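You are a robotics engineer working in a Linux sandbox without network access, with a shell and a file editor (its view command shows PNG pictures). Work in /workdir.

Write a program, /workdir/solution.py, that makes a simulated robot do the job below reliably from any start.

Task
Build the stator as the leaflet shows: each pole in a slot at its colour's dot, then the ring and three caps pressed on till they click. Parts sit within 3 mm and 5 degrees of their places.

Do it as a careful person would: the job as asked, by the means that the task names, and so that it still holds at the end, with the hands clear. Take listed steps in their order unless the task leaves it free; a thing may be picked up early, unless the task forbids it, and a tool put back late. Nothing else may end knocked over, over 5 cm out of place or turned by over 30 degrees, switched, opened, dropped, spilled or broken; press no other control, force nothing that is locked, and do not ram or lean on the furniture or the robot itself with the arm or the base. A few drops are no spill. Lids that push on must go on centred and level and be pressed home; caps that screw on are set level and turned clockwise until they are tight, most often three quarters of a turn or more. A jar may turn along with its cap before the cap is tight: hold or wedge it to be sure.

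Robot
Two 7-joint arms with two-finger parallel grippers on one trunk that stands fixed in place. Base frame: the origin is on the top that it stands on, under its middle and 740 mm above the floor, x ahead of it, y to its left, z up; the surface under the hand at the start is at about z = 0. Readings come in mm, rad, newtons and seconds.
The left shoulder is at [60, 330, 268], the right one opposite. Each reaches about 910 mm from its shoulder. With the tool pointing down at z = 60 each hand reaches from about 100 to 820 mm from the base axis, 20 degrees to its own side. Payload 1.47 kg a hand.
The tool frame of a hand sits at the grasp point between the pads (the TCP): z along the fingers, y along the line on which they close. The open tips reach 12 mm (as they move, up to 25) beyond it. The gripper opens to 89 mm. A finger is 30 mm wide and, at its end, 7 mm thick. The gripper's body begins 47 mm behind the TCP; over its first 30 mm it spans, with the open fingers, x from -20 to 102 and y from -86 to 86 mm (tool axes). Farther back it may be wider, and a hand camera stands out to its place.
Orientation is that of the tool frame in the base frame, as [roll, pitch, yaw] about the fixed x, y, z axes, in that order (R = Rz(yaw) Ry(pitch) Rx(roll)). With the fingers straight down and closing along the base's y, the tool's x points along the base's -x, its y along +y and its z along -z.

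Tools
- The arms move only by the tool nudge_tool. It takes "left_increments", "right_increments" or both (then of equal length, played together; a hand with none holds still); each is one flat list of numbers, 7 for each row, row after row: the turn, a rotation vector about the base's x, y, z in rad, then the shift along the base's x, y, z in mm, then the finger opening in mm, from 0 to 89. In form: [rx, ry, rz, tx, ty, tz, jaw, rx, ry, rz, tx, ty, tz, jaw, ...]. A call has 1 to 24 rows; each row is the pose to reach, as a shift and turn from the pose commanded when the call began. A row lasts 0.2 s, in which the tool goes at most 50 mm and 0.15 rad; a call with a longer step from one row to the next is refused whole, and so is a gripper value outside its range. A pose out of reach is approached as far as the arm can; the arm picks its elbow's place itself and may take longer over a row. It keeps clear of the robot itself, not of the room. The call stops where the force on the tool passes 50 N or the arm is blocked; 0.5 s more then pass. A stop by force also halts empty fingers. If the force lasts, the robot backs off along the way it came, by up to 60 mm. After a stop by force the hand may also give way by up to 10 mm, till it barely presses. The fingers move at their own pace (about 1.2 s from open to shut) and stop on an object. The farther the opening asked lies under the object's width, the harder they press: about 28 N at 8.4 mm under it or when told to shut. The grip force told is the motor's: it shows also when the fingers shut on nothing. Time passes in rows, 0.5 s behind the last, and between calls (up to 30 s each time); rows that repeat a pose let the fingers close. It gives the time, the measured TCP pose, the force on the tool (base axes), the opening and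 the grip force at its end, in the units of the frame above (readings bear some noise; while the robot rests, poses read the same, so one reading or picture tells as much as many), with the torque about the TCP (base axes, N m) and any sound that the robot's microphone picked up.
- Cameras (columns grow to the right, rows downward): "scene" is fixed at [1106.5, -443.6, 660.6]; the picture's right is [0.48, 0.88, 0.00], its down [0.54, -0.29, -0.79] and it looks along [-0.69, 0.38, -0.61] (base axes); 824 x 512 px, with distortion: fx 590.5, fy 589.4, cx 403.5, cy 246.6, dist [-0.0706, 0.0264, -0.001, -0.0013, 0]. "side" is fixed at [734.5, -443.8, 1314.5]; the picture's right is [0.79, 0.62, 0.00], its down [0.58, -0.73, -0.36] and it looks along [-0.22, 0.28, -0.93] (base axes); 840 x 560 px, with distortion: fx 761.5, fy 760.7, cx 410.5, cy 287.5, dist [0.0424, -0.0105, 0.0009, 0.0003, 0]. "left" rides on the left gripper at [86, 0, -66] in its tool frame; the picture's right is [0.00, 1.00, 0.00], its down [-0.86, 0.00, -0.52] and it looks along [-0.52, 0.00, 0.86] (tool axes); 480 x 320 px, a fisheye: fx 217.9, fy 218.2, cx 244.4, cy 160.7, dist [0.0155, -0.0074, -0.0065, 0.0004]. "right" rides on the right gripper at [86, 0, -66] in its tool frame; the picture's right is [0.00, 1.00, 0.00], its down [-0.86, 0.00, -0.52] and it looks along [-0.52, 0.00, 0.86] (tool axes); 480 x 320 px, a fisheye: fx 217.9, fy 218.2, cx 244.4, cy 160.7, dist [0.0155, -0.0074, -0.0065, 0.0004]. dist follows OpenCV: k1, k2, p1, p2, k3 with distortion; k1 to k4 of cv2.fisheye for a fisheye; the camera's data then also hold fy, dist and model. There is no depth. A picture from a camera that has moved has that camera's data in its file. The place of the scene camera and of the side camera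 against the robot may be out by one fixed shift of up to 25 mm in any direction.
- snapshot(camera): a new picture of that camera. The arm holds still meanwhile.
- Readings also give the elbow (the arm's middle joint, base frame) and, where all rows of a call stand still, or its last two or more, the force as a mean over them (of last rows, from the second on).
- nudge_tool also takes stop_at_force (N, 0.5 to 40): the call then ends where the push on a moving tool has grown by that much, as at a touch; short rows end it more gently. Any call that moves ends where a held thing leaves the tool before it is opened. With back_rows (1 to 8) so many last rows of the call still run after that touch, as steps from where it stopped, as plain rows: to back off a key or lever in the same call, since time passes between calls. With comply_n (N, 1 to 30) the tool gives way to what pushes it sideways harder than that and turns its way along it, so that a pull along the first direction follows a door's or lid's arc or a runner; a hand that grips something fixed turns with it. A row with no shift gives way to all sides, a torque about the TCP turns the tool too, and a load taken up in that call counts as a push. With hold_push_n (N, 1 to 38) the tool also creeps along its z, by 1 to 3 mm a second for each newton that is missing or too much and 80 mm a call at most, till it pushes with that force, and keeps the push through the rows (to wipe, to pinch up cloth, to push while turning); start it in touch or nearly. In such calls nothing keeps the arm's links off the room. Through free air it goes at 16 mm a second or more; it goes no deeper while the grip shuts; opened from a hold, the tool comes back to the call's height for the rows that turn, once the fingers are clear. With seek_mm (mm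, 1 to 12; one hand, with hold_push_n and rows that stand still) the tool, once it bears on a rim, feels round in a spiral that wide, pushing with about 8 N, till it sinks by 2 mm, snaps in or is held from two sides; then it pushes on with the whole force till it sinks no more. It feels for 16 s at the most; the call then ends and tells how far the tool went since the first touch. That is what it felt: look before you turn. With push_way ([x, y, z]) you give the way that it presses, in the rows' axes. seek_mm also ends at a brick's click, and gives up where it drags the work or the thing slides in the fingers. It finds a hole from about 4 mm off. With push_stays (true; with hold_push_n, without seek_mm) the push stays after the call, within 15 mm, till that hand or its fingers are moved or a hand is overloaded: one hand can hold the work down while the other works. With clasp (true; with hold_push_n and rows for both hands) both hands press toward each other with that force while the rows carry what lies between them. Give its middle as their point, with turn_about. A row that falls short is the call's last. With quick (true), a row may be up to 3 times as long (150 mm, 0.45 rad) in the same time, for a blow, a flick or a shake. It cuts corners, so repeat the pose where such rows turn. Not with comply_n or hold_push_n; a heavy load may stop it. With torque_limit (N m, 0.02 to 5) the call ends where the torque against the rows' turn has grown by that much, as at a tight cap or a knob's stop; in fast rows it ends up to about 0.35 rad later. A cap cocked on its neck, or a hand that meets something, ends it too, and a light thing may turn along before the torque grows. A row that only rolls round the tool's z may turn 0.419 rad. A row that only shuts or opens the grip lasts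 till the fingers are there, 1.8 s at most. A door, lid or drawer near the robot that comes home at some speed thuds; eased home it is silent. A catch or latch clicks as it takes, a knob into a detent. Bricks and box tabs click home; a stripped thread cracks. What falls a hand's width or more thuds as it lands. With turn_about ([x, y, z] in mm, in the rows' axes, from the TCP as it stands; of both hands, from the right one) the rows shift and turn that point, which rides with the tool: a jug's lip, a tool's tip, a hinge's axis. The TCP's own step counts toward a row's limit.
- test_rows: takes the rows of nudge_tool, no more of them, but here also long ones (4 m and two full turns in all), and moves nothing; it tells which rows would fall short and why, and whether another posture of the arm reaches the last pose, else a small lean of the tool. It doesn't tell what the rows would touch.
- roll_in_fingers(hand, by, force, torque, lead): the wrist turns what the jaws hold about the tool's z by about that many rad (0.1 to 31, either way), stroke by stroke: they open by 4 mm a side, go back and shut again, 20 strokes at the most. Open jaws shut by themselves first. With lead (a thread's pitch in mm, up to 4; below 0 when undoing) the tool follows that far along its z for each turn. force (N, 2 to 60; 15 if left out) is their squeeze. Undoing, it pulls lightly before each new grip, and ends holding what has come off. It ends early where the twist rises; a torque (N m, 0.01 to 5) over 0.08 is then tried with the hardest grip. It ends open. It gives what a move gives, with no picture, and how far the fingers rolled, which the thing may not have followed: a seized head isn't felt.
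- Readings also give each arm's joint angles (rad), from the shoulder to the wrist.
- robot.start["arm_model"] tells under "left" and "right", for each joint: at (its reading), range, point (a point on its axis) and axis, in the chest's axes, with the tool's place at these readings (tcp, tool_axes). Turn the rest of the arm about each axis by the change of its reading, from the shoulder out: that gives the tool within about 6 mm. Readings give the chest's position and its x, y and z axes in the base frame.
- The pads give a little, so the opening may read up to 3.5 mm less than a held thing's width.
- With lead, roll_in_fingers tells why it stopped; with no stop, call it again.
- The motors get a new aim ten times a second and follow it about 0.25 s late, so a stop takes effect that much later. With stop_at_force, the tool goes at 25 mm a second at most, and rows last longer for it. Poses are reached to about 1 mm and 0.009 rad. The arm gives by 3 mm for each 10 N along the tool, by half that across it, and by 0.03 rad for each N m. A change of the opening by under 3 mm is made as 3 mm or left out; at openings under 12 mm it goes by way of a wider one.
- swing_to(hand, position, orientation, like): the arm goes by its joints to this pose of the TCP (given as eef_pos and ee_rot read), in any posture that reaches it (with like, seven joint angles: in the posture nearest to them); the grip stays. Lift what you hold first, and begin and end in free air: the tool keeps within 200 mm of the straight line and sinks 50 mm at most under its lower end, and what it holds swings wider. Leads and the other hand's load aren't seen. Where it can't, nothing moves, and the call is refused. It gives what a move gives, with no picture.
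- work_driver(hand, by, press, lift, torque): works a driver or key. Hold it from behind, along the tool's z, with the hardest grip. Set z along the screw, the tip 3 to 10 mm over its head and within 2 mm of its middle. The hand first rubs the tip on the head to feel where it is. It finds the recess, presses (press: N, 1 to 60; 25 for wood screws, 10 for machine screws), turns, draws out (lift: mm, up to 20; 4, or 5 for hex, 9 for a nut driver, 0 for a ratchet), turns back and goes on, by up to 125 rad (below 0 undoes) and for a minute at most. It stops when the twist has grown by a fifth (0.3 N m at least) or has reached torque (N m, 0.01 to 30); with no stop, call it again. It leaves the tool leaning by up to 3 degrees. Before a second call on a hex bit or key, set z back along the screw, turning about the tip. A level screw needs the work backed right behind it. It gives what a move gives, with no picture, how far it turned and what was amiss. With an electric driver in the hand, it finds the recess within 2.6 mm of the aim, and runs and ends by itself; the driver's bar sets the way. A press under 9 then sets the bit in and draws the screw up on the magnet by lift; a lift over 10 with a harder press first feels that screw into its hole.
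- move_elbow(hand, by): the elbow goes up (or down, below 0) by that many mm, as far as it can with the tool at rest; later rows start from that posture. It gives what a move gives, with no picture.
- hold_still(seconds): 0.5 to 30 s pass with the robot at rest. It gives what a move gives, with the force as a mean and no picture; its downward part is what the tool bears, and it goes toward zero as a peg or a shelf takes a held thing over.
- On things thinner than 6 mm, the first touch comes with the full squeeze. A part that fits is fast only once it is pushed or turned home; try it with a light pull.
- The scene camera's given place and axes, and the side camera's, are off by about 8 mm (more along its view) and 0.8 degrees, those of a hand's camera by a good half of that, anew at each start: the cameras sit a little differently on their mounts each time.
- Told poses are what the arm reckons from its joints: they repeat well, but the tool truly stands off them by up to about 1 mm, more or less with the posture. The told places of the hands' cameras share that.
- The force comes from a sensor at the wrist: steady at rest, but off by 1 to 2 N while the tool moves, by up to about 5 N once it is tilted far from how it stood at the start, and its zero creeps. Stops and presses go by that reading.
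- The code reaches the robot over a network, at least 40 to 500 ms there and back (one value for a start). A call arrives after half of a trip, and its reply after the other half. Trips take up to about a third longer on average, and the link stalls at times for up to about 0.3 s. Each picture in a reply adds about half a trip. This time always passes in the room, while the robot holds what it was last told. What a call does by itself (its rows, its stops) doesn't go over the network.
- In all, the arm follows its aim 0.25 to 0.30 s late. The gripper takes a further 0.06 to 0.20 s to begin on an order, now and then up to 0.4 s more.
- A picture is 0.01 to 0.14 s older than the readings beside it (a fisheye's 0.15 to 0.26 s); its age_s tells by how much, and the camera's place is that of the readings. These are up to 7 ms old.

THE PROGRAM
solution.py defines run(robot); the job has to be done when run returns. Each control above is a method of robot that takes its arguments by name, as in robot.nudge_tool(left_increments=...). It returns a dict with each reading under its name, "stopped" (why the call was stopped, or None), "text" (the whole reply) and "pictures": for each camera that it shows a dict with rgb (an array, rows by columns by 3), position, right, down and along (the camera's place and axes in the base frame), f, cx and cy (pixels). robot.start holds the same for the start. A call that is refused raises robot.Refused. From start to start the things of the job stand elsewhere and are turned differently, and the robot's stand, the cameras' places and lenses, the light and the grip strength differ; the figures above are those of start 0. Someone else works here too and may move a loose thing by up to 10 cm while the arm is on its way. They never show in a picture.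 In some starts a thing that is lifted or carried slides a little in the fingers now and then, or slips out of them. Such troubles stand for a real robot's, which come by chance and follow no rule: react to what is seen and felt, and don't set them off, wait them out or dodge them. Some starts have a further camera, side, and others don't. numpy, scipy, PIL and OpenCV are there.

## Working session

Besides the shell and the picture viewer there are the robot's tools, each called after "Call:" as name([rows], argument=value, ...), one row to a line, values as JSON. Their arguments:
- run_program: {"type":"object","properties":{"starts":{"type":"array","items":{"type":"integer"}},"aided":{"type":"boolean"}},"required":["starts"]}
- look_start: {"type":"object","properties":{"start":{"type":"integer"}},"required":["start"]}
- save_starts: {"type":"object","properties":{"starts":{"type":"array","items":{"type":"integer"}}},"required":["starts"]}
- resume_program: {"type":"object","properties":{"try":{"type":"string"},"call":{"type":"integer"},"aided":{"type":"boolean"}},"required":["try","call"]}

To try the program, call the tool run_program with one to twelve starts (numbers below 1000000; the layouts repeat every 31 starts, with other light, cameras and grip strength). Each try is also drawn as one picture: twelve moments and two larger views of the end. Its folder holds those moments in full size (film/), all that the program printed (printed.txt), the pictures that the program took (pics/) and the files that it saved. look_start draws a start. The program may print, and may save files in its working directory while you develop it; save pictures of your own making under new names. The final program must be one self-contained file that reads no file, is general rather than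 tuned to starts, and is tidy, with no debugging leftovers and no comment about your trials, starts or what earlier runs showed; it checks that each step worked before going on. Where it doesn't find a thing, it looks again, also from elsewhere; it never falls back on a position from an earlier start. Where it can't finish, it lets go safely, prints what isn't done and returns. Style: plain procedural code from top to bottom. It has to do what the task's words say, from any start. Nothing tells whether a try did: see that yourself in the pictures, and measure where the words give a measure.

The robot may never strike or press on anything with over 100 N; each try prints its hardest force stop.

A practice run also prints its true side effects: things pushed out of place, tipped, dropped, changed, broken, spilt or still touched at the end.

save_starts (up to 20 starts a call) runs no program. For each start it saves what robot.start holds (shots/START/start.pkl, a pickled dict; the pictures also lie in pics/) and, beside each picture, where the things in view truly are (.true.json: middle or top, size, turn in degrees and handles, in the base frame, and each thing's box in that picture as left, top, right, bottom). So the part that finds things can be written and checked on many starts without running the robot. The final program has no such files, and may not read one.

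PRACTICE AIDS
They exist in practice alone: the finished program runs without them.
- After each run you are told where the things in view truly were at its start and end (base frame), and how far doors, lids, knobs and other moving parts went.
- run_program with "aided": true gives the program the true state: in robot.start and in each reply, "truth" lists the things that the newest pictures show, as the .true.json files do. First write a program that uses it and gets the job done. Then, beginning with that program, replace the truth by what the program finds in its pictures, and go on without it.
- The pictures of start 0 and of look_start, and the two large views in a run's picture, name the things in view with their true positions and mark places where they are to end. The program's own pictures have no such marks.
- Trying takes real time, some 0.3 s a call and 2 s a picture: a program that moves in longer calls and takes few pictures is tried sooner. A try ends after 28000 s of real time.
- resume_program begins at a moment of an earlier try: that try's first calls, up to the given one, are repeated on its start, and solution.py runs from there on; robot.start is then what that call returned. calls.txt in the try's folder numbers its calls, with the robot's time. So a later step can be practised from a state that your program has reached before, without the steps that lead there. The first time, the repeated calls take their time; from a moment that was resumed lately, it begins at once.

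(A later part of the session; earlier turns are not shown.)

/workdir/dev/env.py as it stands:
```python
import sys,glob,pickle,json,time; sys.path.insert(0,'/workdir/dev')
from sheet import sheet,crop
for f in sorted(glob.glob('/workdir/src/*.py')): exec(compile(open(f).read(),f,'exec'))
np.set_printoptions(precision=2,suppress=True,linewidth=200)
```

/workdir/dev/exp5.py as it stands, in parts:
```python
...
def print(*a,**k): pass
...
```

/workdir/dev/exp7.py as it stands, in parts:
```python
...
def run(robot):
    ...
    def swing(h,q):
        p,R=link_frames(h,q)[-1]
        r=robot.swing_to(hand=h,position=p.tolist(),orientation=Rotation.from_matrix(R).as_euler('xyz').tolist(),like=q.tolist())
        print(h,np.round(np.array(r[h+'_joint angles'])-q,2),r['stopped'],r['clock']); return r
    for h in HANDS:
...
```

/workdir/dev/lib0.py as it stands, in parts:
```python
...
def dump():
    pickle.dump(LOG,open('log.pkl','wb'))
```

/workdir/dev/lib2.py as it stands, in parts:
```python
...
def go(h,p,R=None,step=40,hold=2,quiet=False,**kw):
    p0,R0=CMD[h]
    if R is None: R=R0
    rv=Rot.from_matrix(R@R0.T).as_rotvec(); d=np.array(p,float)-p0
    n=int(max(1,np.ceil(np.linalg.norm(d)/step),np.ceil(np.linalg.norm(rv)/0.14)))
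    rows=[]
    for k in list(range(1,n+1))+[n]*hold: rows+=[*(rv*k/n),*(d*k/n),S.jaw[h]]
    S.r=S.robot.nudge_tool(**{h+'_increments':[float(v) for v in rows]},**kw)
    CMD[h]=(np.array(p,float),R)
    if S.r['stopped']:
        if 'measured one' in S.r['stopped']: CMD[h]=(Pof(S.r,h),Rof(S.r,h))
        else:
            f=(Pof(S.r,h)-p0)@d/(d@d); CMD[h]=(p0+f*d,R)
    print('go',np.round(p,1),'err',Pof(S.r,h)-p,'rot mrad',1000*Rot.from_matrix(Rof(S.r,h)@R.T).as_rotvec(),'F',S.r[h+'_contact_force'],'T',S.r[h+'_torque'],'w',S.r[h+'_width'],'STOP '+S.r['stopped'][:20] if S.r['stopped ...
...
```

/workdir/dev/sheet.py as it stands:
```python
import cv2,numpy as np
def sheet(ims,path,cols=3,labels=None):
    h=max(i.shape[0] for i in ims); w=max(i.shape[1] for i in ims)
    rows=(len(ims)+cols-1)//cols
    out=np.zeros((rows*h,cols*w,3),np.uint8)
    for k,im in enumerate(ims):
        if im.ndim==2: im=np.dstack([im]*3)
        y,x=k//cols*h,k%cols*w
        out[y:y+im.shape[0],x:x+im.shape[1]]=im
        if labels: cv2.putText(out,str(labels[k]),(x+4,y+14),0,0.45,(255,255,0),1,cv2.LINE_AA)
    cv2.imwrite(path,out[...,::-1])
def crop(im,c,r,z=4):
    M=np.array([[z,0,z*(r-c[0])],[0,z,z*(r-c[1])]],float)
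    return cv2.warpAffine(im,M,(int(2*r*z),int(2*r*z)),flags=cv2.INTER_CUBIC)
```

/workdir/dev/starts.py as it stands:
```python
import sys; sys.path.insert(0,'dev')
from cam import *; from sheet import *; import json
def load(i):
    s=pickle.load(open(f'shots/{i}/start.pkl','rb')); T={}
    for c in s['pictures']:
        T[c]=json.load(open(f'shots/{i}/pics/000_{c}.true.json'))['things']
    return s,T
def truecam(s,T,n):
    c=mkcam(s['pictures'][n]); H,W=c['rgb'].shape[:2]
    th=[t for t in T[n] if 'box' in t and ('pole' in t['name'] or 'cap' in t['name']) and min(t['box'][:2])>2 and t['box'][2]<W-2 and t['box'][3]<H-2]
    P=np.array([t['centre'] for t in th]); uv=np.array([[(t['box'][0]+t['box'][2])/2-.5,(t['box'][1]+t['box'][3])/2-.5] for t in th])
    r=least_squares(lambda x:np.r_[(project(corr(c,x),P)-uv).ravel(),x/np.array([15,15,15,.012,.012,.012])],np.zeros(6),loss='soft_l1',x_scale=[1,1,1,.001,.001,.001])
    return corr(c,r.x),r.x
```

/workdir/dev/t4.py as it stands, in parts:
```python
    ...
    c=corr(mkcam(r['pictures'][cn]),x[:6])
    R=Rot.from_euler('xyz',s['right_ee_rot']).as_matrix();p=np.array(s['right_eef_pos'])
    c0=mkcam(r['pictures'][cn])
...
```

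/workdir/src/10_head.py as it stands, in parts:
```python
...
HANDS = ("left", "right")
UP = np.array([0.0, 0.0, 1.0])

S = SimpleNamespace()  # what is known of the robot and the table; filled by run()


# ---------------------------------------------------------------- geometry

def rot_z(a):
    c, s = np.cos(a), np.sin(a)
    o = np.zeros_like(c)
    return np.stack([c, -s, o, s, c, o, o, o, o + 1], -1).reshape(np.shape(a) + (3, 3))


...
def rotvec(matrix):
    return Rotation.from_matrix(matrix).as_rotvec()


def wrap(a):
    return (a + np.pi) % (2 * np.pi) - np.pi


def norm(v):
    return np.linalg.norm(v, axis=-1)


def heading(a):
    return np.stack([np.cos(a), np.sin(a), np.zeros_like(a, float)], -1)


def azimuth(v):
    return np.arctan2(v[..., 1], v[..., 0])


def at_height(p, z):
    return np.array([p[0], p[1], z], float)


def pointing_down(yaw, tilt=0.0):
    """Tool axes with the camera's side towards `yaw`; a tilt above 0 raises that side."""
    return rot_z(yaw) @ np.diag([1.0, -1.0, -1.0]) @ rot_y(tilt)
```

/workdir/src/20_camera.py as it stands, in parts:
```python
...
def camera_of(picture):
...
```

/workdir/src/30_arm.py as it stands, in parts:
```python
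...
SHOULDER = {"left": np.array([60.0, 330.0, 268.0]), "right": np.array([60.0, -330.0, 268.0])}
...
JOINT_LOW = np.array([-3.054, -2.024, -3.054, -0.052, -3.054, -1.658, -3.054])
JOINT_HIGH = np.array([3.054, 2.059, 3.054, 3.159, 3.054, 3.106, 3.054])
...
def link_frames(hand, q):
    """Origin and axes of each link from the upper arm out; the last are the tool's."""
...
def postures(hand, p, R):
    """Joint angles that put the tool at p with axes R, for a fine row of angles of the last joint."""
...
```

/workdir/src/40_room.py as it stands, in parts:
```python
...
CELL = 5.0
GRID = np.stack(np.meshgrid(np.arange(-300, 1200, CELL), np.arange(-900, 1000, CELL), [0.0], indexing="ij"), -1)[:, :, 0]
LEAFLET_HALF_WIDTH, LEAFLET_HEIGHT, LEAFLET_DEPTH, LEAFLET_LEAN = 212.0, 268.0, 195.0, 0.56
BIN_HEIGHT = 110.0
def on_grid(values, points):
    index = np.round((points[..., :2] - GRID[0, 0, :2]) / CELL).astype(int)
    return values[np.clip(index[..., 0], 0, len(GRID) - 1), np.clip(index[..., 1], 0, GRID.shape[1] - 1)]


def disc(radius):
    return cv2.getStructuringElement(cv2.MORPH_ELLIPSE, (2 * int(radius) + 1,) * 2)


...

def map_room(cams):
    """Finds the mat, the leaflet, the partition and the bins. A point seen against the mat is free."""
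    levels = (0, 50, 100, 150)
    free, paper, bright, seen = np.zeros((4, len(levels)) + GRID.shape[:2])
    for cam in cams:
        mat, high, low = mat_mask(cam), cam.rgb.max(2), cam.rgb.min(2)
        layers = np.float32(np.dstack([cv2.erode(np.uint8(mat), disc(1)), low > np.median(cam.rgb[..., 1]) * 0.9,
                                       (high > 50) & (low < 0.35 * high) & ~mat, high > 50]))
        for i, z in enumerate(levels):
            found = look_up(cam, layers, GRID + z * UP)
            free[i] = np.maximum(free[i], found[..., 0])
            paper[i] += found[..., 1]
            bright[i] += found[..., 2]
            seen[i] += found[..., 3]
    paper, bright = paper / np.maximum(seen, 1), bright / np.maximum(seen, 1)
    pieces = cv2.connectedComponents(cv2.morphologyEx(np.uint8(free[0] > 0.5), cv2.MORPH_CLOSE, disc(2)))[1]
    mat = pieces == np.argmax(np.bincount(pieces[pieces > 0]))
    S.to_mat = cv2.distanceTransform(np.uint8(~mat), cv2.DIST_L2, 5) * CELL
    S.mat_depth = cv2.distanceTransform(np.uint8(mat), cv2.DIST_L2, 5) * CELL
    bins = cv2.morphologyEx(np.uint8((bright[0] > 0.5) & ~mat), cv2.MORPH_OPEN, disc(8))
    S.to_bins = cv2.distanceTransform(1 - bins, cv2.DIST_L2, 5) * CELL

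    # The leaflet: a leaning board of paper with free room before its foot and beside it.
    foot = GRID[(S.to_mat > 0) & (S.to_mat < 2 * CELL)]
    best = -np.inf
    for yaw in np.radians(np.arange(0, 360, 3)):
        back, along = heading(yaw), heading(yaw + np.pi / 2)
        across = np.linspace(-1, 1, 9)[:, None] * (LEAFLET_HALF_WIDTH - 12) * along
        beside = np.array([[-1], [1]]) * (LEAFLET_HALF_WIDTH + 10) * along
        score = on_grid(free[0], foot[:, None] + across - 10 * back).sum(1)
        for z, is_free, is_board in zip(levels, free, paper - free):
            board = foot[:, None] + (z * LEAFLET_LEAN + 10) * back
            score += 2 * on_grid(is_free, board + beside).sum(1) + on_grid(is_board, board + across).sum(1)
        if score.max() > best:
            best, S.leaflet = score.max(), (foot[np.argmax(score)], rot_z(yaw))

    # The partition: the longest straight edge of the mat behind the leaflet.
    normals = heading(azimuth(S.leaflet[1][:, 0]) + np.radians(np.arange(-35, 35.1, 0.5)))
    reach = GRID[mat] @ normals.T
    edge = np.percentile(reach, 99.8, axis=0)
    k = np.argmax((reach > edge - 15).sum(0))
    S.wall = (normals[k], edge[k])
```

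View /workdir/view/a.png

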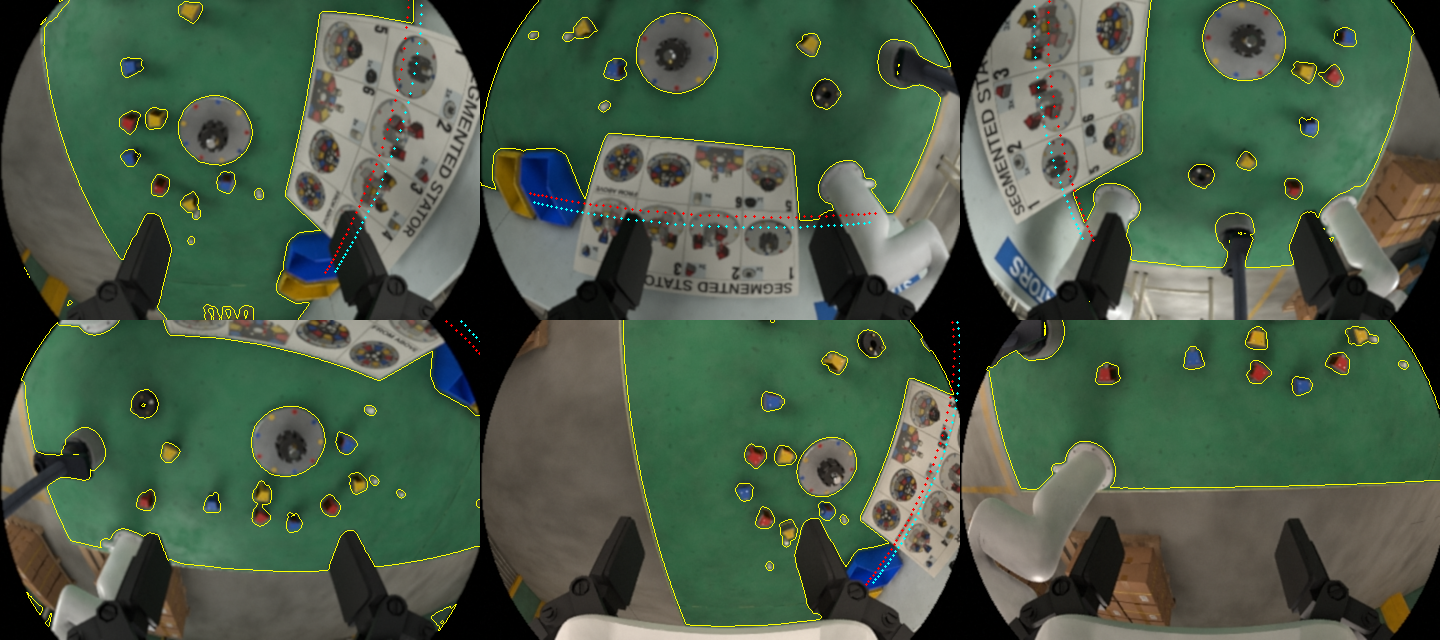

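```bash
cd /workdir; python - <<'E'
s=open('src/40_room.py').read()
s=s.replace("np.dstack([cv2.erode(np.uint8(mat), disc(1)), low","np.dstack([mat, low")
s=s.replace("def map_room(cams):","def map_room(cams, workplace):")
s=s.replace("""    S.to_bins = cv2.distanceTransform(1 - bins, cv2.DIST_L2, 5) * CELL
""","""    S.to_bins = np.minimum(cv2.distanceTransform(1 - bins, cv2.DIST_L2, 5), 1000) * CELL
""")
s=s.replace("""    # The leaflet: a leaning board of paper with free room before its foot and beside it.
    foot = GRID[(S.to_mat > 0) & (S.to_mat < 2 * CELL)]
""","""    # The leaflet: a leaning board of paper that faces the workplace, with free room before its foot and beside it.
    rim = GRID[(S.to_mat > 0) & (S.to_mat < 2 * CELL) & (norm(GRID - workplace) < 700)]
""")
s=s.replace("""        across = np.linspace(-1, 1, 9)""","""        foot = rim[(rim - workplace) @ back > 0.5 * norm(rim - workplace)]
        across = np.linspace(-1, 1, 9)""")
s=s.replace("score += 2 * on_grid(is_free, board + beside).sum(1) + on_grid(is_board, board + across).sum(1)","score += (3 if z else 6) * on_grid(is_free, board + beside).sum(1) + on_grid(is_board, board + across).sum(1)")
s=s.replace("        if score.max() > best:","        if len(foot) and score.max() > best:")
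open('src/40_room.py','w').write(s)
s=open('src/10_head.py').read()
s=s.replace('''filled by run()
''','''filled by run()


class Setback(Exception):
    """A step did not work out; the caller looks again and tries anew."""
''')
open('src/10_head.py','w').write(s)
E
cat > src/50_motion.py <<'E'
# ---------------------------------------------------------------- keeping clear

# Balls (x, y, z, radius) that wrap each link in its own frame.
LINK_BALLS = [
    [(0, 65, 0, 52), (0, -65, 0, 52), (0, 50, 90, 48), (0, -50, 90, 48), (0, 0, 170, 52)],
    [(-35, 25, -65, 48), (-35, -25, -65, 48), (0, 45, 0, 50), (0, -45, 0, 50)],
    [(-65, 25, 65, 46), (-65, -25, 65, 46), (-77, 0, 135, 46), (-77, 0, 190, 46)],
    [(0, 45, -90, 42), (0, -45, -90, 42), (0, 60, 0, 44), (0, -60, 0, 44)],
    [(-20, 0, 10, 50), (-76, 0, 5, 48), (-76, 0, 55, 45)],
    [(0, 0, -145, 46), (0, 24, -88, 40), (0, -24, -88, 40), (-40, 0, -102, 32), (55, 0, -100, 22), (86, 0, -74, 25)],
]
SHOULDER_BALLS, UPPER_BALLS, WRIST_BALLS = slice(0, 2), slice(0, 5), slice(13, None)
MAST_BALLS = np.array([(-10, 0, 30, 50), (50, 0, 105, 27), (10, 0, 105, 34), (-40, 0, 105, 34), (-90, 0, 105, 34)]
                      + [(-0.25 * (z - 100), 0, z, 28) for z in range(150, 1000, 35)], float)
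COLUMN_BALLS = {hand: np.array([(*SHOULDER[hand][:2], z, 66 if z < 20 else 53) for z in range(-15, 290, 42)])
                for hand in HANDS}
TRANSIT_FLOOR = 86.0


def other_hand(hand):
    return HANDS[1 - HANDS.index(hand)]


def tip_reach(opening):
    """How far the finger tips reach beyond the TCP at this opening."""
    return np.interp(opening, [0, 13, 25, 40, 50, 60, 89], [24.2, 24.9, 24.9, 23.9, 22.6, 20.8, 12.0])


def arm_balls(hand, q, opening):
    """Balls round the arm, its fingers and what they hold, for postures q."""
    half, tip = opening / 2, tip_reach(opening)
    fingers = [(x, side * (half + y), tip - z, r) for side in (-1, 1)
               for x, y, z, r in ((-9, 4, 8, 7), (9, 4, 8, 7), (0, 10, 32, 17), (0, 18, 68, 24))]
    held = S.held[hand]
    load = [(*held.p, SHAPES[held.kind].radius)] if held else []
    balls = []
    for (origin, axes), local in zip(link_frames(hand, q), LINK_BALLS[:-1] + [LINK_BALLS[-1] + fingers + load]):
        local = np.array(local, float)
        centres = origin[..., None, :] + local[:, :3] @ np.swapaxes(axes, -1, -2)
        balls.append(np.concatenate([centres, np.broadcast_to(local[:, 3:], centres.shape[:-1] + (1,))], -1))
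    return np.concatenate(balls, -2)


def gap_between(a, b):
    gaps = norm(a[..., :, None, :3] - b[..., None, :, :3]) - a[..., :, None, 3] - b[..., None, :, 3]
    return gaps.min((-2, -1))


def clearance(hand, q, opening, floor=-np.inf, things=()):
    """Spare room round the arm in postures q; things are upright cylinders (x, y, radius, height)."""
    balls = arm_balls(hand, q, opening)
    centres, radii = balls[..., SHOULDER_BALLS.stop:, :3], balls[..., SHOULDER_BALLS.stop:, 3]
    z = centres[..., 2]
    back, along, _ = np.moveaxis((centres - S.leaflet[0]) @ S.leaflet[1], -1, 0)
    before = (z * LEAFLET_LEAN - back) / np.hypot(1, LEAFLET_LEAN)
    outside = [np.maximum(before, back - LEAFLET_DEPTH), abs(along) - LEAFLET_HALF_WIDTH - 5]
    gaps = [np.maximum(norm(np.maximum(np.stack(outside, -1), 0)), z - LEAFLET_HEIGHT) - 12,
            S.wall[1] - centres @ S.wall[0] - 10, z - floor,
            np.maximum(on_grid(S.to_bins, centres) - 20, z - BIN_HEIGHT)]
    for x, y, radius, height in things:
        gaps.append(np.hypot(np.maximum(norm(centres[..., :2] - (x, y)) - radius, 0), np.maximum(z - height, 0)))
    wrist = balls[..., WRIST_BALLS, :]
    return np.min([(np.min(gaps, 0) - radii).min(-1), gap_between(wrist, balls[..., UPPER_BALLS, :]),
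                   gap_between(balls, np.vstack([MAST_BALLS, COLUMN_BALLS[other_hand(hand)]])),
                   gap_between(wrist, COLUMN_BALLS[hand])], 0)


def strain(q):
    """Grows as a posture nears a joint's limit, a straight elbow or a straight wrist."""
    spare = np.minimum(q - JOINT_LOW, JOINT_HIGH - q)
    return (30 * np.maximum(0, np.array([0.3, 0.3, 0.3, 0.15, 0.3, 0.2, 0.65]) - spare).sum(-1)
            + 6 * np.maximum(0, 1.1 - q[..., 3]) + 5 * np.maximum(0, 0.35 - abs(q[..., 5])))


def station(hand, p, R, rise, opening, things=(), start=None):
    """The best posture at `rise` over the pose p, R from which the tool can go straight down to it, and its cost."""
    low, high = postures(hand, p, R), postures(hand, p + rise * UP, R)
    if not len(low) or not len(high):
        return None, np.inf
    elbows = [link_frames(hand, q)[1][0] for q in (low, high)]
    apart = norm(high[:, None] - low) + norm(elbows[1][:, None] - elbows[0]) / 100
    low = low[np.argmin(apart, 1)]
    start = joints(hand) if start is None else start
    cost = (strain(high) + strain(low) + 0.4 * norm(high - start) - elbows[1][:, 2] / 60 + 10
            + 3 * (high[:, 5] < 0) + np.where(apart.min(1) < 0.5 + rise / 60, 0, np.inf))
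    best = np.argsort(cost)[:120:2]
    room = np.min([clearance(hand, q[best], opening, things=things) for q in (low, (low + high) / 2, high)], 0)
    cost = cost[best] + np.where(room > 0, 0.1 * np.maximum(0, 35 - room), np.inf)
    return high[best[np.argmin(cost)]], cost.min()


def steps_between(a, b):
    return np.linspace(a, b, int(norm(b - a) / 0.05) + 2)


def find_way(hand, start, goal):
    """Postures that lead from start to goal with straight joint moves between them, or None."""
    other = other_hand(hand)
    other_balls = arm_balls(other, joints(other), S.jaw[other])

    def room(q):
        p, R = link_frames(hand, q)[-1]
        limits = [clearance(hand, q, S.jaw[hand], TRANSIT_FLOOR), 520 - p[..., 2], -100 * R[..., 2, 2] - 50,
                  gap_between(arm_balls(hand, q, S.jaw[hand]), other_balls) - 10]
        return np.stack(limits + [150 - on_grid(S.to_mat, p)], -1)

    needed = np.minimum(room(np.array([start, goal])).min(0) - 3, 4)

    def is_free(a, b):
        return (room(steps_between(a, b)) > needed).all()

    if is_free(start, goal):
        return [goal]
    # Grow a tree of free moves from each end until they meet.
    trees = [[[start]], [[goal]]]
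    for turn in range(600):
        grown, waiting = trees[turn % 2], trees[1 - turn % 2]
        tries = start + (goal - start) * S.random.random((40, 1)) + S.random.normal(0, min(0.3 + turn / 150, 1.2), (40, 7))
        tries = np.clip(tries, JOINT_LOW + 0.15, JOINT_HIGH - 0.15)
        tries = tries[(room(tries) > needed).all(1) & (tries[:, 3] > 0.6)]
        if not len(tries):
            continue
        branch = min(grown, key=lambda way: norm(way[-1] - tries[0]))
        via = branch[-1] + (tries[0] - branch[-1]) * min(1, 1.2 / norm(tries[0] - branch[-1]))
        if not is_free(branch[-1], via):
            continue
        grown.append(branch + [via])
        facing = min(waiting, key=lambda way: norm(way[-1] - via))
        if is_free(via, facing[-1]):
            way = (grown[-1] + facing[::-1])[::-1 if turn % 2 else 1]
            short = [0]
            while short[-1] < len(way) - 1:
                short.append(next(k for k in range(len(way) - 1, 0, -1)
                                  if k == short[-1] + 1 or is_free(way[short[-1]], way[k])))
            return [way[k] for k in short[1:]]
    return None


# ---------------------------------------------------------------- moving

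def joints(hand):
    return np.array(S.reply[hand + "_joint angles"])


def tool_pose(hand):
    return np.array(S.reply[hand + "_eef_pos"], float), Rotation.from_euler("xyz", S.reply[hand + "_ee_rot"]).as_matrix()


def width(hand):
    return S.reply[hand + "_width"]


def take_reply(hand, reply, p, R):
    """Notes the readings of a move and the pose that is commanded after it."""
    S.reply = reply
    stop = reply["stopped"] or ""
    S.aim[hand] = tool_pose(hand) if stop else (p, R)
    if stop and "as much as was asked" not in stop:
        raise Setback(stop)
    return bool(stop)


def swing(hand, q):
    p, R = link_frames(hand, q)[-1]
    try:
        reply = S.robot.swing_to(hand=hand, position=p.tolist(), like=q.tolist(),
                                 orientation=Rotation.from_matrix(R).as_euler("xyz").tolist())
    except S.robot.Refused as refusal:
        raise Setback(f"the {hand} arm cannot swing there ({refusal})")
    take_reply(hand, reply, p, R)


def step_aside(hand, busy):
    """Takes the arm to a resting pose well away from the balls `busy`."""
    options = []
    for yaw in np.radians(np.arange(-120, 121, 15)):
        for reach in (260, 380):
            q, cost = station(hand, at_height(SHOULDER[hand] + reach * heading(yaw), 340), pointing_down(yaw), 0, S.jaw[hand])
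            if np.isfinite(cost):
                options.append((cost - min(gap_between(arm_balls(hand, q, S.jaw[hand]), busy), 200) / 10, q))
    if options:
        travel(hand, min(options, key=lambda option: option[0])[1], make_room=False)


def travel(hand, goal, make_room=True):
    """Goes to the posture on a way that is clear of the room, in swings short enough to keep to it."""
    other = other_hand(hand)
    busy = arm_balls(hand, np.linspace(joints(hand), goal, 6), S.jaw[hand]).reshape(-1, 4)
    if make_room and gap_between(arm_balls(other, joints(other), S.jaw[other]), busy) < 70:
        step_aside(other, busy)
    way = find_way(hand, joints(hand), goal)
    if way is None:
        raise Setback(f"there is no free way for the {hand} arm")
    for a, b in zip([joints(hand)] + way, way):
        for q in np.linspace(a, b, int(norm((b - a)[:6]) / 1.0) + 2)[1:]:
            swing(hand, q)


def move(hand, p, R=None, step=25.0, settle=2, **options):
    """Takes the tool straight to the pose; tells whether the touch asked for in the options ended the move."""
    p0, R0 = S.aim[hand]
    R = R0 if R is None else R
    turn = rotvec(R @ R0.T)
    count = int(np.clip(np.ceil(max(norm(p - p0) / step, norm(turn) / 0.1)), 1, 24 - settle))
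    rows = [[*(turn * k / count), *((p - p0) * k / count), S.jaw[hand]] for k in [*range(1, count + 1)] + [count] * settle]
    return take_reply(hand, S.robot.nudge_tool(**{hand + "_increments": np.ravel(rows).tolist()}, **options), p, R)


def set_jaw(hand, opening):
    S.jaw[hand] = float(np.clip(opening, 0, 89))
    move(hand, S.aim[hand][0], settle=1)


def rest(seconds=0.5):
    S.reply = S.robot.hold_still(seconds=seconds)


E
cat > dev/t9.py <<'E'
exec(open('dev/env.py').read())
from starts import load
SHAPES={k:SimpleNamespace(radius=r) for k,r in dict(pole=27,ring=33,cap=12).items()}
rooms={}
for k in range(31):
    s,T=load(k);cams=[camera_of(p) for p in s['pictures'].values()]
    A={(t['name'],tuple(t['centre'])):t for n in T for t in T[n]}
    C=[t for t in A.values() if 'carrier' in t['name']][0]
    map_room(cams,at_height(C['centre'],0));o,Ax=S.leaflet
    L=([t for t in A.values() if t['name']=='stator leaflet']+[dict(centre=[656,395,0],yaw=-90)])[0]
    print(k,np.int32(o+Ax[:,0]*96.5-L['centre'])[:2],round(np.degrees(wrap(azimuth(Ax[:,0])-np.radians(90+L['yaw'])))),round(np.degrees(azimuth(S.wall[0]))),round(S.wall[1]),end=' | ')
    a=np.radians(90+L['yaw']);S.leaflet=(at_height(L['centre'],0)-96.5*heading(a),rot_z(a))
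    rooms[k]=(dict(vars(S)),list(A.values()),{k:v for k,v in s.items() if k!='pictures'})
pickle.dump(rooms,open('dev/rooms.pkl','wb'))
E
python dev/t9.py
```

```text
0 [ 6 27] -2 93 482 | 1 [ 2 15] -1 89 506 | 2 [9 8] 2 -1 833 | 3 [24  2] -1 1 801 | 4 [ 0 11] 1 46 625 | 5 [-9 10] 0 0 833 | 6 [11 10] 4 -1 685 | 7 [12 30] -1 90 520 | 8 [3 9] 1 90 470 | 9 [ 4 16] -2 89 492 | 10 [13 12] -2 45 594 | 11 [13  1] 2 -1 830 | 12 [ 6 11] 1 47 587 | 13 [ 3 21] 1 89 502 | 14 [11 -9] -4 0 831 | 15 [25 -1] 0 4 873 | 16 [10 -1] 1 1 725 | 17 [ 6 23] 2 44 639 | 18 [ 9 12] -3 45 636 | 19 [3 9] 0 46 626 | 20 [  2 -11] -2 0 780 | 21 [40  8] 0 -2 860 | 22 [ 4 -5] 1 0 825 | 23 [-1 36] 0 91 421 | 24 [23 -2] 5 -2 800 | 25 [17  7] 0 -1 822 | 26 [12 -1] -1 1 720 | 27 [ 5 14] 0 89 489 | 28 [ 8 23] 2 88 505 | 29 [21  6] -3 1 839 | 30 [12 25] 3 45 654 | 
```

```bash
cd /workdir; cat > dev/t10.py <<'E'
exec(open('dev/env.py').read())
SHAPES={k:SimpleNamespace(radius=r) for k,r in dict(pole=27,ring=33,cap=12).items()}
rooms=pickle.load(open('dev/rooms.pkl','rb'))
for k in eval(sys.argv[1]):
    d,A,s=rooms[k];vars(S).update(d);S.reply=s;S.held=dict(left=None,right=None);S.jaw=dict(left=44,right=44);S.random=np.random.default_rng(0)
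    S.wall=(S.wall[0],S.wall[1]-15)
    C=[t for t in A if 'carrier' in t['name']][0];c=at_height(C['centre'],0);t0=time.time()
    parts=[t for t in A if any(n in t['name'] for n in('pole','cap','ring'))]
    slot={(h,j,sd):station(h,c+42*heading(a)+75*UP,pointing_down(a+sd*np.pi/2),85,32)[1] for h in HANDS for j in range(9) for sd in(1,-1) for a in[np.radians(C['yaw']-90+40*j)]}
    out=[]
    for t in parts:
        p=at_height(t['centre'],0);things=[(*u['centre'][:2],25 if 'pole' in u['name'] else 30 if 'ring' in u['name'] else 7,u['size'][2]) for u in parts if u is not t]+[(*c[:2],74,12),(*c[:2],60,50),(*c[:2],30,80)]
        if 'pole' in t['name']:
            col=['red','yellow','blue'].index(t['name'].split()[0])
            cost={(h,sd):station(h,p+56.5*UP,pointing_down(np.radians(t['yaw'])+sd*np.pi/2),100,44,things)[1] for h in HANDS for sd in(1,-1)}
            best=[min(cost[h,sd]+slot[h,j,sd] for h,sd in cost) for j in range(col,9,3)]
        else:
            best=[min(station(h,p+30*UP,pointing_down(y),100,80 if 'ring' in t['name'] else 36,things)[1]+min(slot[h,j,1] for j in range(9)) for h in HANDS for y in np.arange(8)*np.pi/4)]
        if max(best)>25:
            alt=[]
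            for h in HANDS:
                for y in (np.radians(t['yaw'])+np.arange(4)*np.pi/2 if 'pole' in t['name'] else np.arange(12)*np.pi/6):
                    for tilt in (0,.35,.6,.87):
                        R=pointing_down(y,tilt)
                        alt.append((round(station(h,p+(20 if 'pole' in t['name'] else 12)*UP-R@[-10*np.sin(tilt),0,16],R,100,52 if 'pole' in t['name'] else 36,things)[1],1),h,tilt))
            out.append(f"{t['name'][:4]}{np.int32(p[:2])} {np.round(best)} relay {min(alt)[1:]} {min(alt)[0]}")
    print(k,'slots',[sum(np.isfinite(v) for kk,v in slot.items() if kk[0]==h).item() for h in HANDS],out,round(time.time()-t0))
E
(python dev/t10.py "range(0,16)" > view/o1.txt &  python dev/t10.py "range(16,31)" > view/o2.txt; wait); cat view/o1.txt view/o2.txt
```

```text
0 slots [18, 18] ["mask[712 -17] [inf] relay ('right', 0.35) 6.3", "mask[828 -49] [inf] relay ('right', 0.87) 5.4"] 5
1 slots [18, 18] ["yell[ 747 -131] [inf inf inf] relay ('right', 0.35) 5.3", "mask[756  -6] [inf] relay ('left', 0.35) 6.6", "mask[852  49] [inf] relay ('left', 0.87) 7.5", "mask[800 121] [inf] relay ('left', 0.6) 7.2"] 4
2 slots [18, 18] [] 4
3 slots [18, 18] ["blue[117 229] [inf inf inf] relay ('right', 0.87) 3.3"] 4
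4 slots [18, 18] ["red [108 -30] [inf inf inf] relay ('left', 0.6) 4.1"] 4
5 slots [18, 14] ["red [146 428] [27. 23. 23.] relay ('left', 0.6) 4.4"] 4
6 slots [18, 18] ["red [ 149 -259] [inf inf inf] relay ('left', 0.6) 5.3"] 5
7 slots [18, 18] ["yell[777 -68] [inf inf inf] relay ('right', 0.6) 6.9", "mask[740  88] [inf] relay ('left', 0.35) 5.9", "mask[790 -20] [inf] relay ('right', 0.6) 9.2", "mask[820  91] [inf] relay ('left', 0.6) 6.2"] 4
8 slots [18, 18] ["red [98 -6] [inf inf inf] relay ('left', 0.87) 5.2", "mask[809  95] [inf] relay ('left', 0.6) 4.2", "mask[734  -7] [inf] relay ('left', 0.6) 4.1"] 5
9 slots [18, 18] ["mask[770  74] [inf] relay ('left', 0.35) 6.8"] 4
10 slots [18, 18] [] 3
11 slots [18, 8] ["red [143 420] [inf inf inf] relay ('left', 0.87) 4.8"] 4
12 slots [18, 18] [] 3
13 slots [18, 18] ["red [101  49] [inf inf inf] relay ('right', 0.6) 4.4", "mask[ 754 -116] [inf] relay ('right', 0.35) 3.9", "mask[754  95] [inf] relay ('left', 0.35) 3.7"] 5
14 slots [18, 18] ["blue[384  80] [inf inf inf] relay ('right', 0) 4.4"] 5
15 slots [18, 12] ["red [138 410] [inf inf inf] relay ('left', 0.6) 4.8"] 4
16 slots [18, 18] [] 4
17 slots [18, 18] [] 3
18 slots [18, 18] ["conn[421  91] [inf] relay ('left', 0.6) 3.7"] 7
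19 slots [18, 18] [] 3
20 slots [18, 18] ["blue[101 224] [inf inf inf] relay ('right', 0.6) 3.9"] 5
21 slots [18, 8] [] 3
22 slots [18, 18] [] 3
23 slots [18, 18] ["yell[ 745 -131] [inf inf inf] relay ('right', 0.6) 3.7", "mask[874  29] [inf] relay ('left', 0.87) 15.7"] 3
24 slots [18, 18] ["blue[503 105] [inf inf inf] relay ('right', 0.87) 5.1"] 5
25 slots [18, 12] [] 3
26 slots [18, 18] [] 4
27 slots [18, 18] ["mask[798 102] [inf] relay ('left', 0.6) 6.5", "mask[862  43] [inf] relay ('left', 0.87) 10.4", "mask[899 115] [inf] relay ('left', 0.87) 12.7"] 3
28 slots [18, 18] ["mask[ 787 -102] [inf] relay ('right', 0.6) 4.5"] 3
29 slots [18, 18] [] 4
30 slots [18, 18] [] 3
```

```bash
cd /workdir; cat > dev/exp8.py <<'E'
import pickle
np.set_printoptions(precision=1,suppress=True,linewidth=200)
SHAPES={k:SimpleNamespace(radius=r) for k,r in dict(pole=27,ring=33,cap=12).items()}
LOG=[];TR={}
def shot(h,tag):
    r=S.robot.snapshot(camera=h); LOG.append((tag,h,r,{k:v for k,v in S.reply.items() if k not in('pictures','truth')})); return r
def truth():
    T={}
    for c in('scene','side','left','right'):
        for t in S.robot.snapshot(camera=c)['truth']: T[t['name'],tuple(t['centre'])]=t
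    return list(T.values())
def say(h,tag):
    ls=[l for l in S.reply['text'].split('\n') if not l.startswith(('left_','right_','chest','clock','right joints','left joints','stopped','stops so'))]
    print(' ',tag,tool_pose(h)[0],'F',S.reply[h+'_contact_force'],'w',width(h),ls)
def run(robot):
    try: run2(robot)
    finally: pickle.dump(LOG,open('log.pkl','wb'))
def run2(robot):
    S.robot=robot;S.reply=robot.start;S.held=dict.fromkeys(HANDS);S.jaw={h:89. for h in HANDS};S.aim={h:tool_pose(h) for h in HANDS};S.random=np.random.default_rng(0)
    cams=[]
    for h in HANDS:
        q=joints(h); p,R=link_frames(h,q)[-1]
        qs=postures(h,at_height(p,360),R); q=qs[np.argmin(norm(qs-q))]
        for q7 in np.sign(q[6])*np.array([2.4,.8,-.8,-2.4]):
            q[6]=q7; swing(h,q); rest(); cams.append(camera_of(shot(h,'pano')['pictures'][h]))
    A=truth();C=[t for t in A if 'carrier' in t['name']][0];map_room(cams,at_height(C['centre'],0));print(S.leaflet[0],S.wall)
    free=list(range(9));studs=[0,1,2]
    for name in ['red s']*3+['yellow s']*3+['blue s']*3+['connection']+['masking']*3:
      for attempt in range(3):
       try:
        A=truth();C=[t for t in A if 'carrier' in t['name']][0];c=at_height(C['centre'],0);key=np.radians(C['yaw']-90)
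        kind='ring' if name[0]=='c' else 'cap' if name[0]=='m' else 'pole'
        loose=[t for t in A if any(n in t['name'] for n in('pole','cap','ring')) and norm(np.array(t['centre'][:2])-c[:2])>80]
        opts=[];zg,op=dict(pole=(56.5,44),ring=(31.3,80),cap=(30,36))[kind]
        for t in loose:
            if not t['name'].startswith(name) or t['tilt']>5: continue
            p=at_height(t['centre'],0);a=np.radians(t['yaw'])
            things=[(*u['centre'][:2],25 if 'pole' in u['name'] else 30 if 'ring' in u['name'] else 7,u['size'][2]) for u in loose if u is not t]+[(*c[:2],74,12),(*c[:2],60,50),(*c[:2],30,80)]
            for h in HANDS:
                for d in ((np.pi/2,-np.pi/2) if kind=='pole' else np.arange(4)*np.pi/2):
                    g=p+zg*UP+(1.15*heading(a) if kind=='pole' else 0);q,cost=station(h,g,pointing_down(a+d),100,op,things)
                    if not np.isfinite(cost): continue
                    if kind=='pole': goals=[(j,c+43*heading(b),b+d) for j in free if j%3=='ryb'.index(name[0]) for b in[key+np.radians(40*j)]]
                    elif kind=='ring': goals=[(0,c,np.radians(C['yaw'])+d)]
                    else: goals=[(j,c+19.5*heading(b),b+e) for j in studs for b in[key+np.radians(60+120*j)] for e in(0,np.pi)]
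                    for j,gp,gy in goals:
                        q2,c2=station(h,gp+75*UP,pointing_down(gy),85,op,start=q);opts.append((cost+c2,h,t,g,a+d,q,j,gp,gy,q2))
        if not opts: print('none for',name);break
        cost,h,t,g,y,q,j,gp,gy,q2=min(opts,key=lambda o:o[0]);print(name,h,t['centre'],t['yaw'],'slot',j,round(cost,1))
        S.jaw[h]=float(op);travel(h,q);move(h,g+100*UP,pointing_down(y));shot(h,'look '+kind);e0=np.array(S.reply[h+'_elbow'])
        move(h,g+50*UP);shot(h,'look '+kind);move(h,g+16*UP);shot(h,'look '+kind);move(h,g,step=3,stop_at_force=6);shot(h,'look '+kind)
        set_jaw(h,0);say(h,'grip');shot(h,'gripped '+kind);S.held[h]=SimpleNamespace(kind=kind,p=np.array([0,0,zg-dict(pole=19,ring=14,cap=9)[kind]]))
        if width(h)<8: raise Setback('missed')
        move(h,at_height(g,160));shot(h,'lifted '+kind);print('   elbow drift',np.array(S.reply[h+'_elbow'])-e0)
        travel(h,q2);move(h,gp+160*UP,pointing_down(gy));r=shot(h,'hover '+kind)
        def near(r): return [(x['name'][:4],x['centre'],x['yaw'],x['tilt']) for x in r['truth'] if norm(np.array(x['centre'][:2])-gp[:2])<22 or 'carr' in x['name']]
        def mine(r): return min([x for x in r['truth'] if x['name'].startswith(name)],key=lambda x:norm(np.array(x['centre'][:2])-gp[:2]))
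        if kind=='cap':
            rg=[x for x in r['truth'] if 'ring' in x['name']][0]
            print('   hover',near(r))
        z0=dict(pole=104,ring=101,cap=106)[kind]
        move(h,gp+z0*UP);r=shot(h,'pre '+kind);say(h,'pre');print('   ',near(r))
        if kind=='pole':
            hit=move(h,gp+66*UP,step=2,stop_at_force=4);say(h,'in');r=shot(h,'in pole')
            if tool_pose(h)[0][2]>80: print('   BLOCKED',near(r));move(h,gp+104*UP);move(h,gp+104*UP+.8*heading(key+np.radians(40*j)));move(h,S.aim[h][0]-38*UP,step=2,stop_at_force=6);say(h,'in2')
            move(h,S.aim[h][0]+1*UP);set_jaw(h,29);S.held[h]=None;say(h,'open');move(h,S.aim[h][0]+30*UP);r=shot(h,'left pole');print('   ',near(r))
            set_jaw(h,0);move(h,gp-4*heading(key+np.radians(40*j))+85*UP);move(h,S.aim[h][0]-18*UP,step=1.5,stop_at_force=7);say(h,'press');free.remove(j)
        else:
            for f in (3,8,14,20,28):
                hit=move(h,gp+(66 if kind=='ring' else 84)*UP,step=1.5,stop_at_force=5 if f>3 else 3);rest();say(h,'push');r=shot(h,'in '+kind);print('   ',near(r))
                if 'click' in S.reply['text']: break
            set_jaw(h,dict(ring=68,cap=22)[kind]);S.held[h]=None
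            if kind=='cap': studs.remove(j)
        set_jaw(h,S.jaw[h]);move(h,at_height(S.aim[h][0],130));set_jaw(h,60);r=shot(h,'done '+kind);print('   ',near(r));move(h,at_height(S.aim[h][0],160));shot(h,'done '+kind)
        break
       except Setback as e:
        print('SETBACK',e);set_jaw(h,op);S.held[h]=None;move(h,at_height(S.aim[h][0],170));shot(h,'setback')
      if kind=='ring': return
E
cat src/*.py dev/exp8.py dev/mute.txt | sed 's/      if kind==.ring.: return//' > solution.py
```

```text
(no output)
```

Call:
run_program(starts=[12], aided=true)

```text
start 12: the program ran to its end; ended at 692 s after 632 calls; force stops 0; side effects: none; picture: runs/010_start12/film.png
truly, at the start (base frame, mm): stator carrier middle [363.0, -256.0, 32.0], turned -129.0 degrees; red stator pole middle [187.0, -271.0, 19.0], turned -134.0 degrees; yellow stator pole middle [578.0, -397.0, 19.0], turned -99.0 degrees; blue stator pole middle [143.0, -125.0, 19.0], turned -82.0 degrees; red stator pole middle [504.0, -324.0, 19.0], turned -68.0 degrees; yellow stator pole middle [452.0, -121.0, 19.0], turned 124.0 degrees; blue stator pole middle [244.0, -455.0, 19.0], turned -55.0 degrees; red stator pole middle [211.0, -68.0, 19.0], turned 3.0 degrees; yellow stator pole middle [360.0, -62.0, 19.0], turned 121.0 degrees; blue stator pole middle [629.0, -285.0, 19.0], turned 114.0 degrees; connection ring middle [300.0, -113.0, 14.0], turned -49.0 degrees; masking cap middle [464.0, -523.0, 9.0], turned -113.0 degrees; masking cap middle [588.0, -499.0, 9.0], turned -11.0 degrees; masking cap middle [608.0, -334.0, 9.0], turned 62.0 degrees; stator leaflet middle [545.0, 27.0, 133.0], turned -37.0 degrees
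truly, at the end (base frame, mm): stator carrier middle [363.0, -256.0, 32.0], turned -129.0 degrees; red stator pole middle [331.0, -230.0, 31.0], turned 141.0 degrees; yellow stator pole middle [384.0, -291.0, 31.0], turned -59.0 degrees; blue stator pole middle [332.0, -283.0, 31.0], turned -139.0 degrees; red stator pole middle [402.0, -240.0, 31.0], turned 21.0 degrees; yellow stator pole middle [322.0, -256.0, 31.0], turned -178.0 degrees; blue stator pole middle [403.0, -270.0, 31.0], turned -20.0 degrees; red stator pole middle [357.0, -297.0, 31.0], turned -98.0 degrees; yellow stator pole middle [383.0, -220.0, 31.0], turned 61.0 degrees; blue stator pole middle [355.0, -215.0, 31.0], turned 101.0 degrees; connection ring middle [363.0, -256.0, 58.0], turned -129.0 degrees; masking cap middle [372.0, -279.0, 69.0], turned 130.0 degrees; masking cap middle [345.0, -263.0, 73.0], turned 111.0 degrees; masking cap middle [365.0, -237.0, 73.0], turned 67.0 degrees; stator leaflet middle [545.0, 27.0, 133.0], turned -37.0 degrees
```

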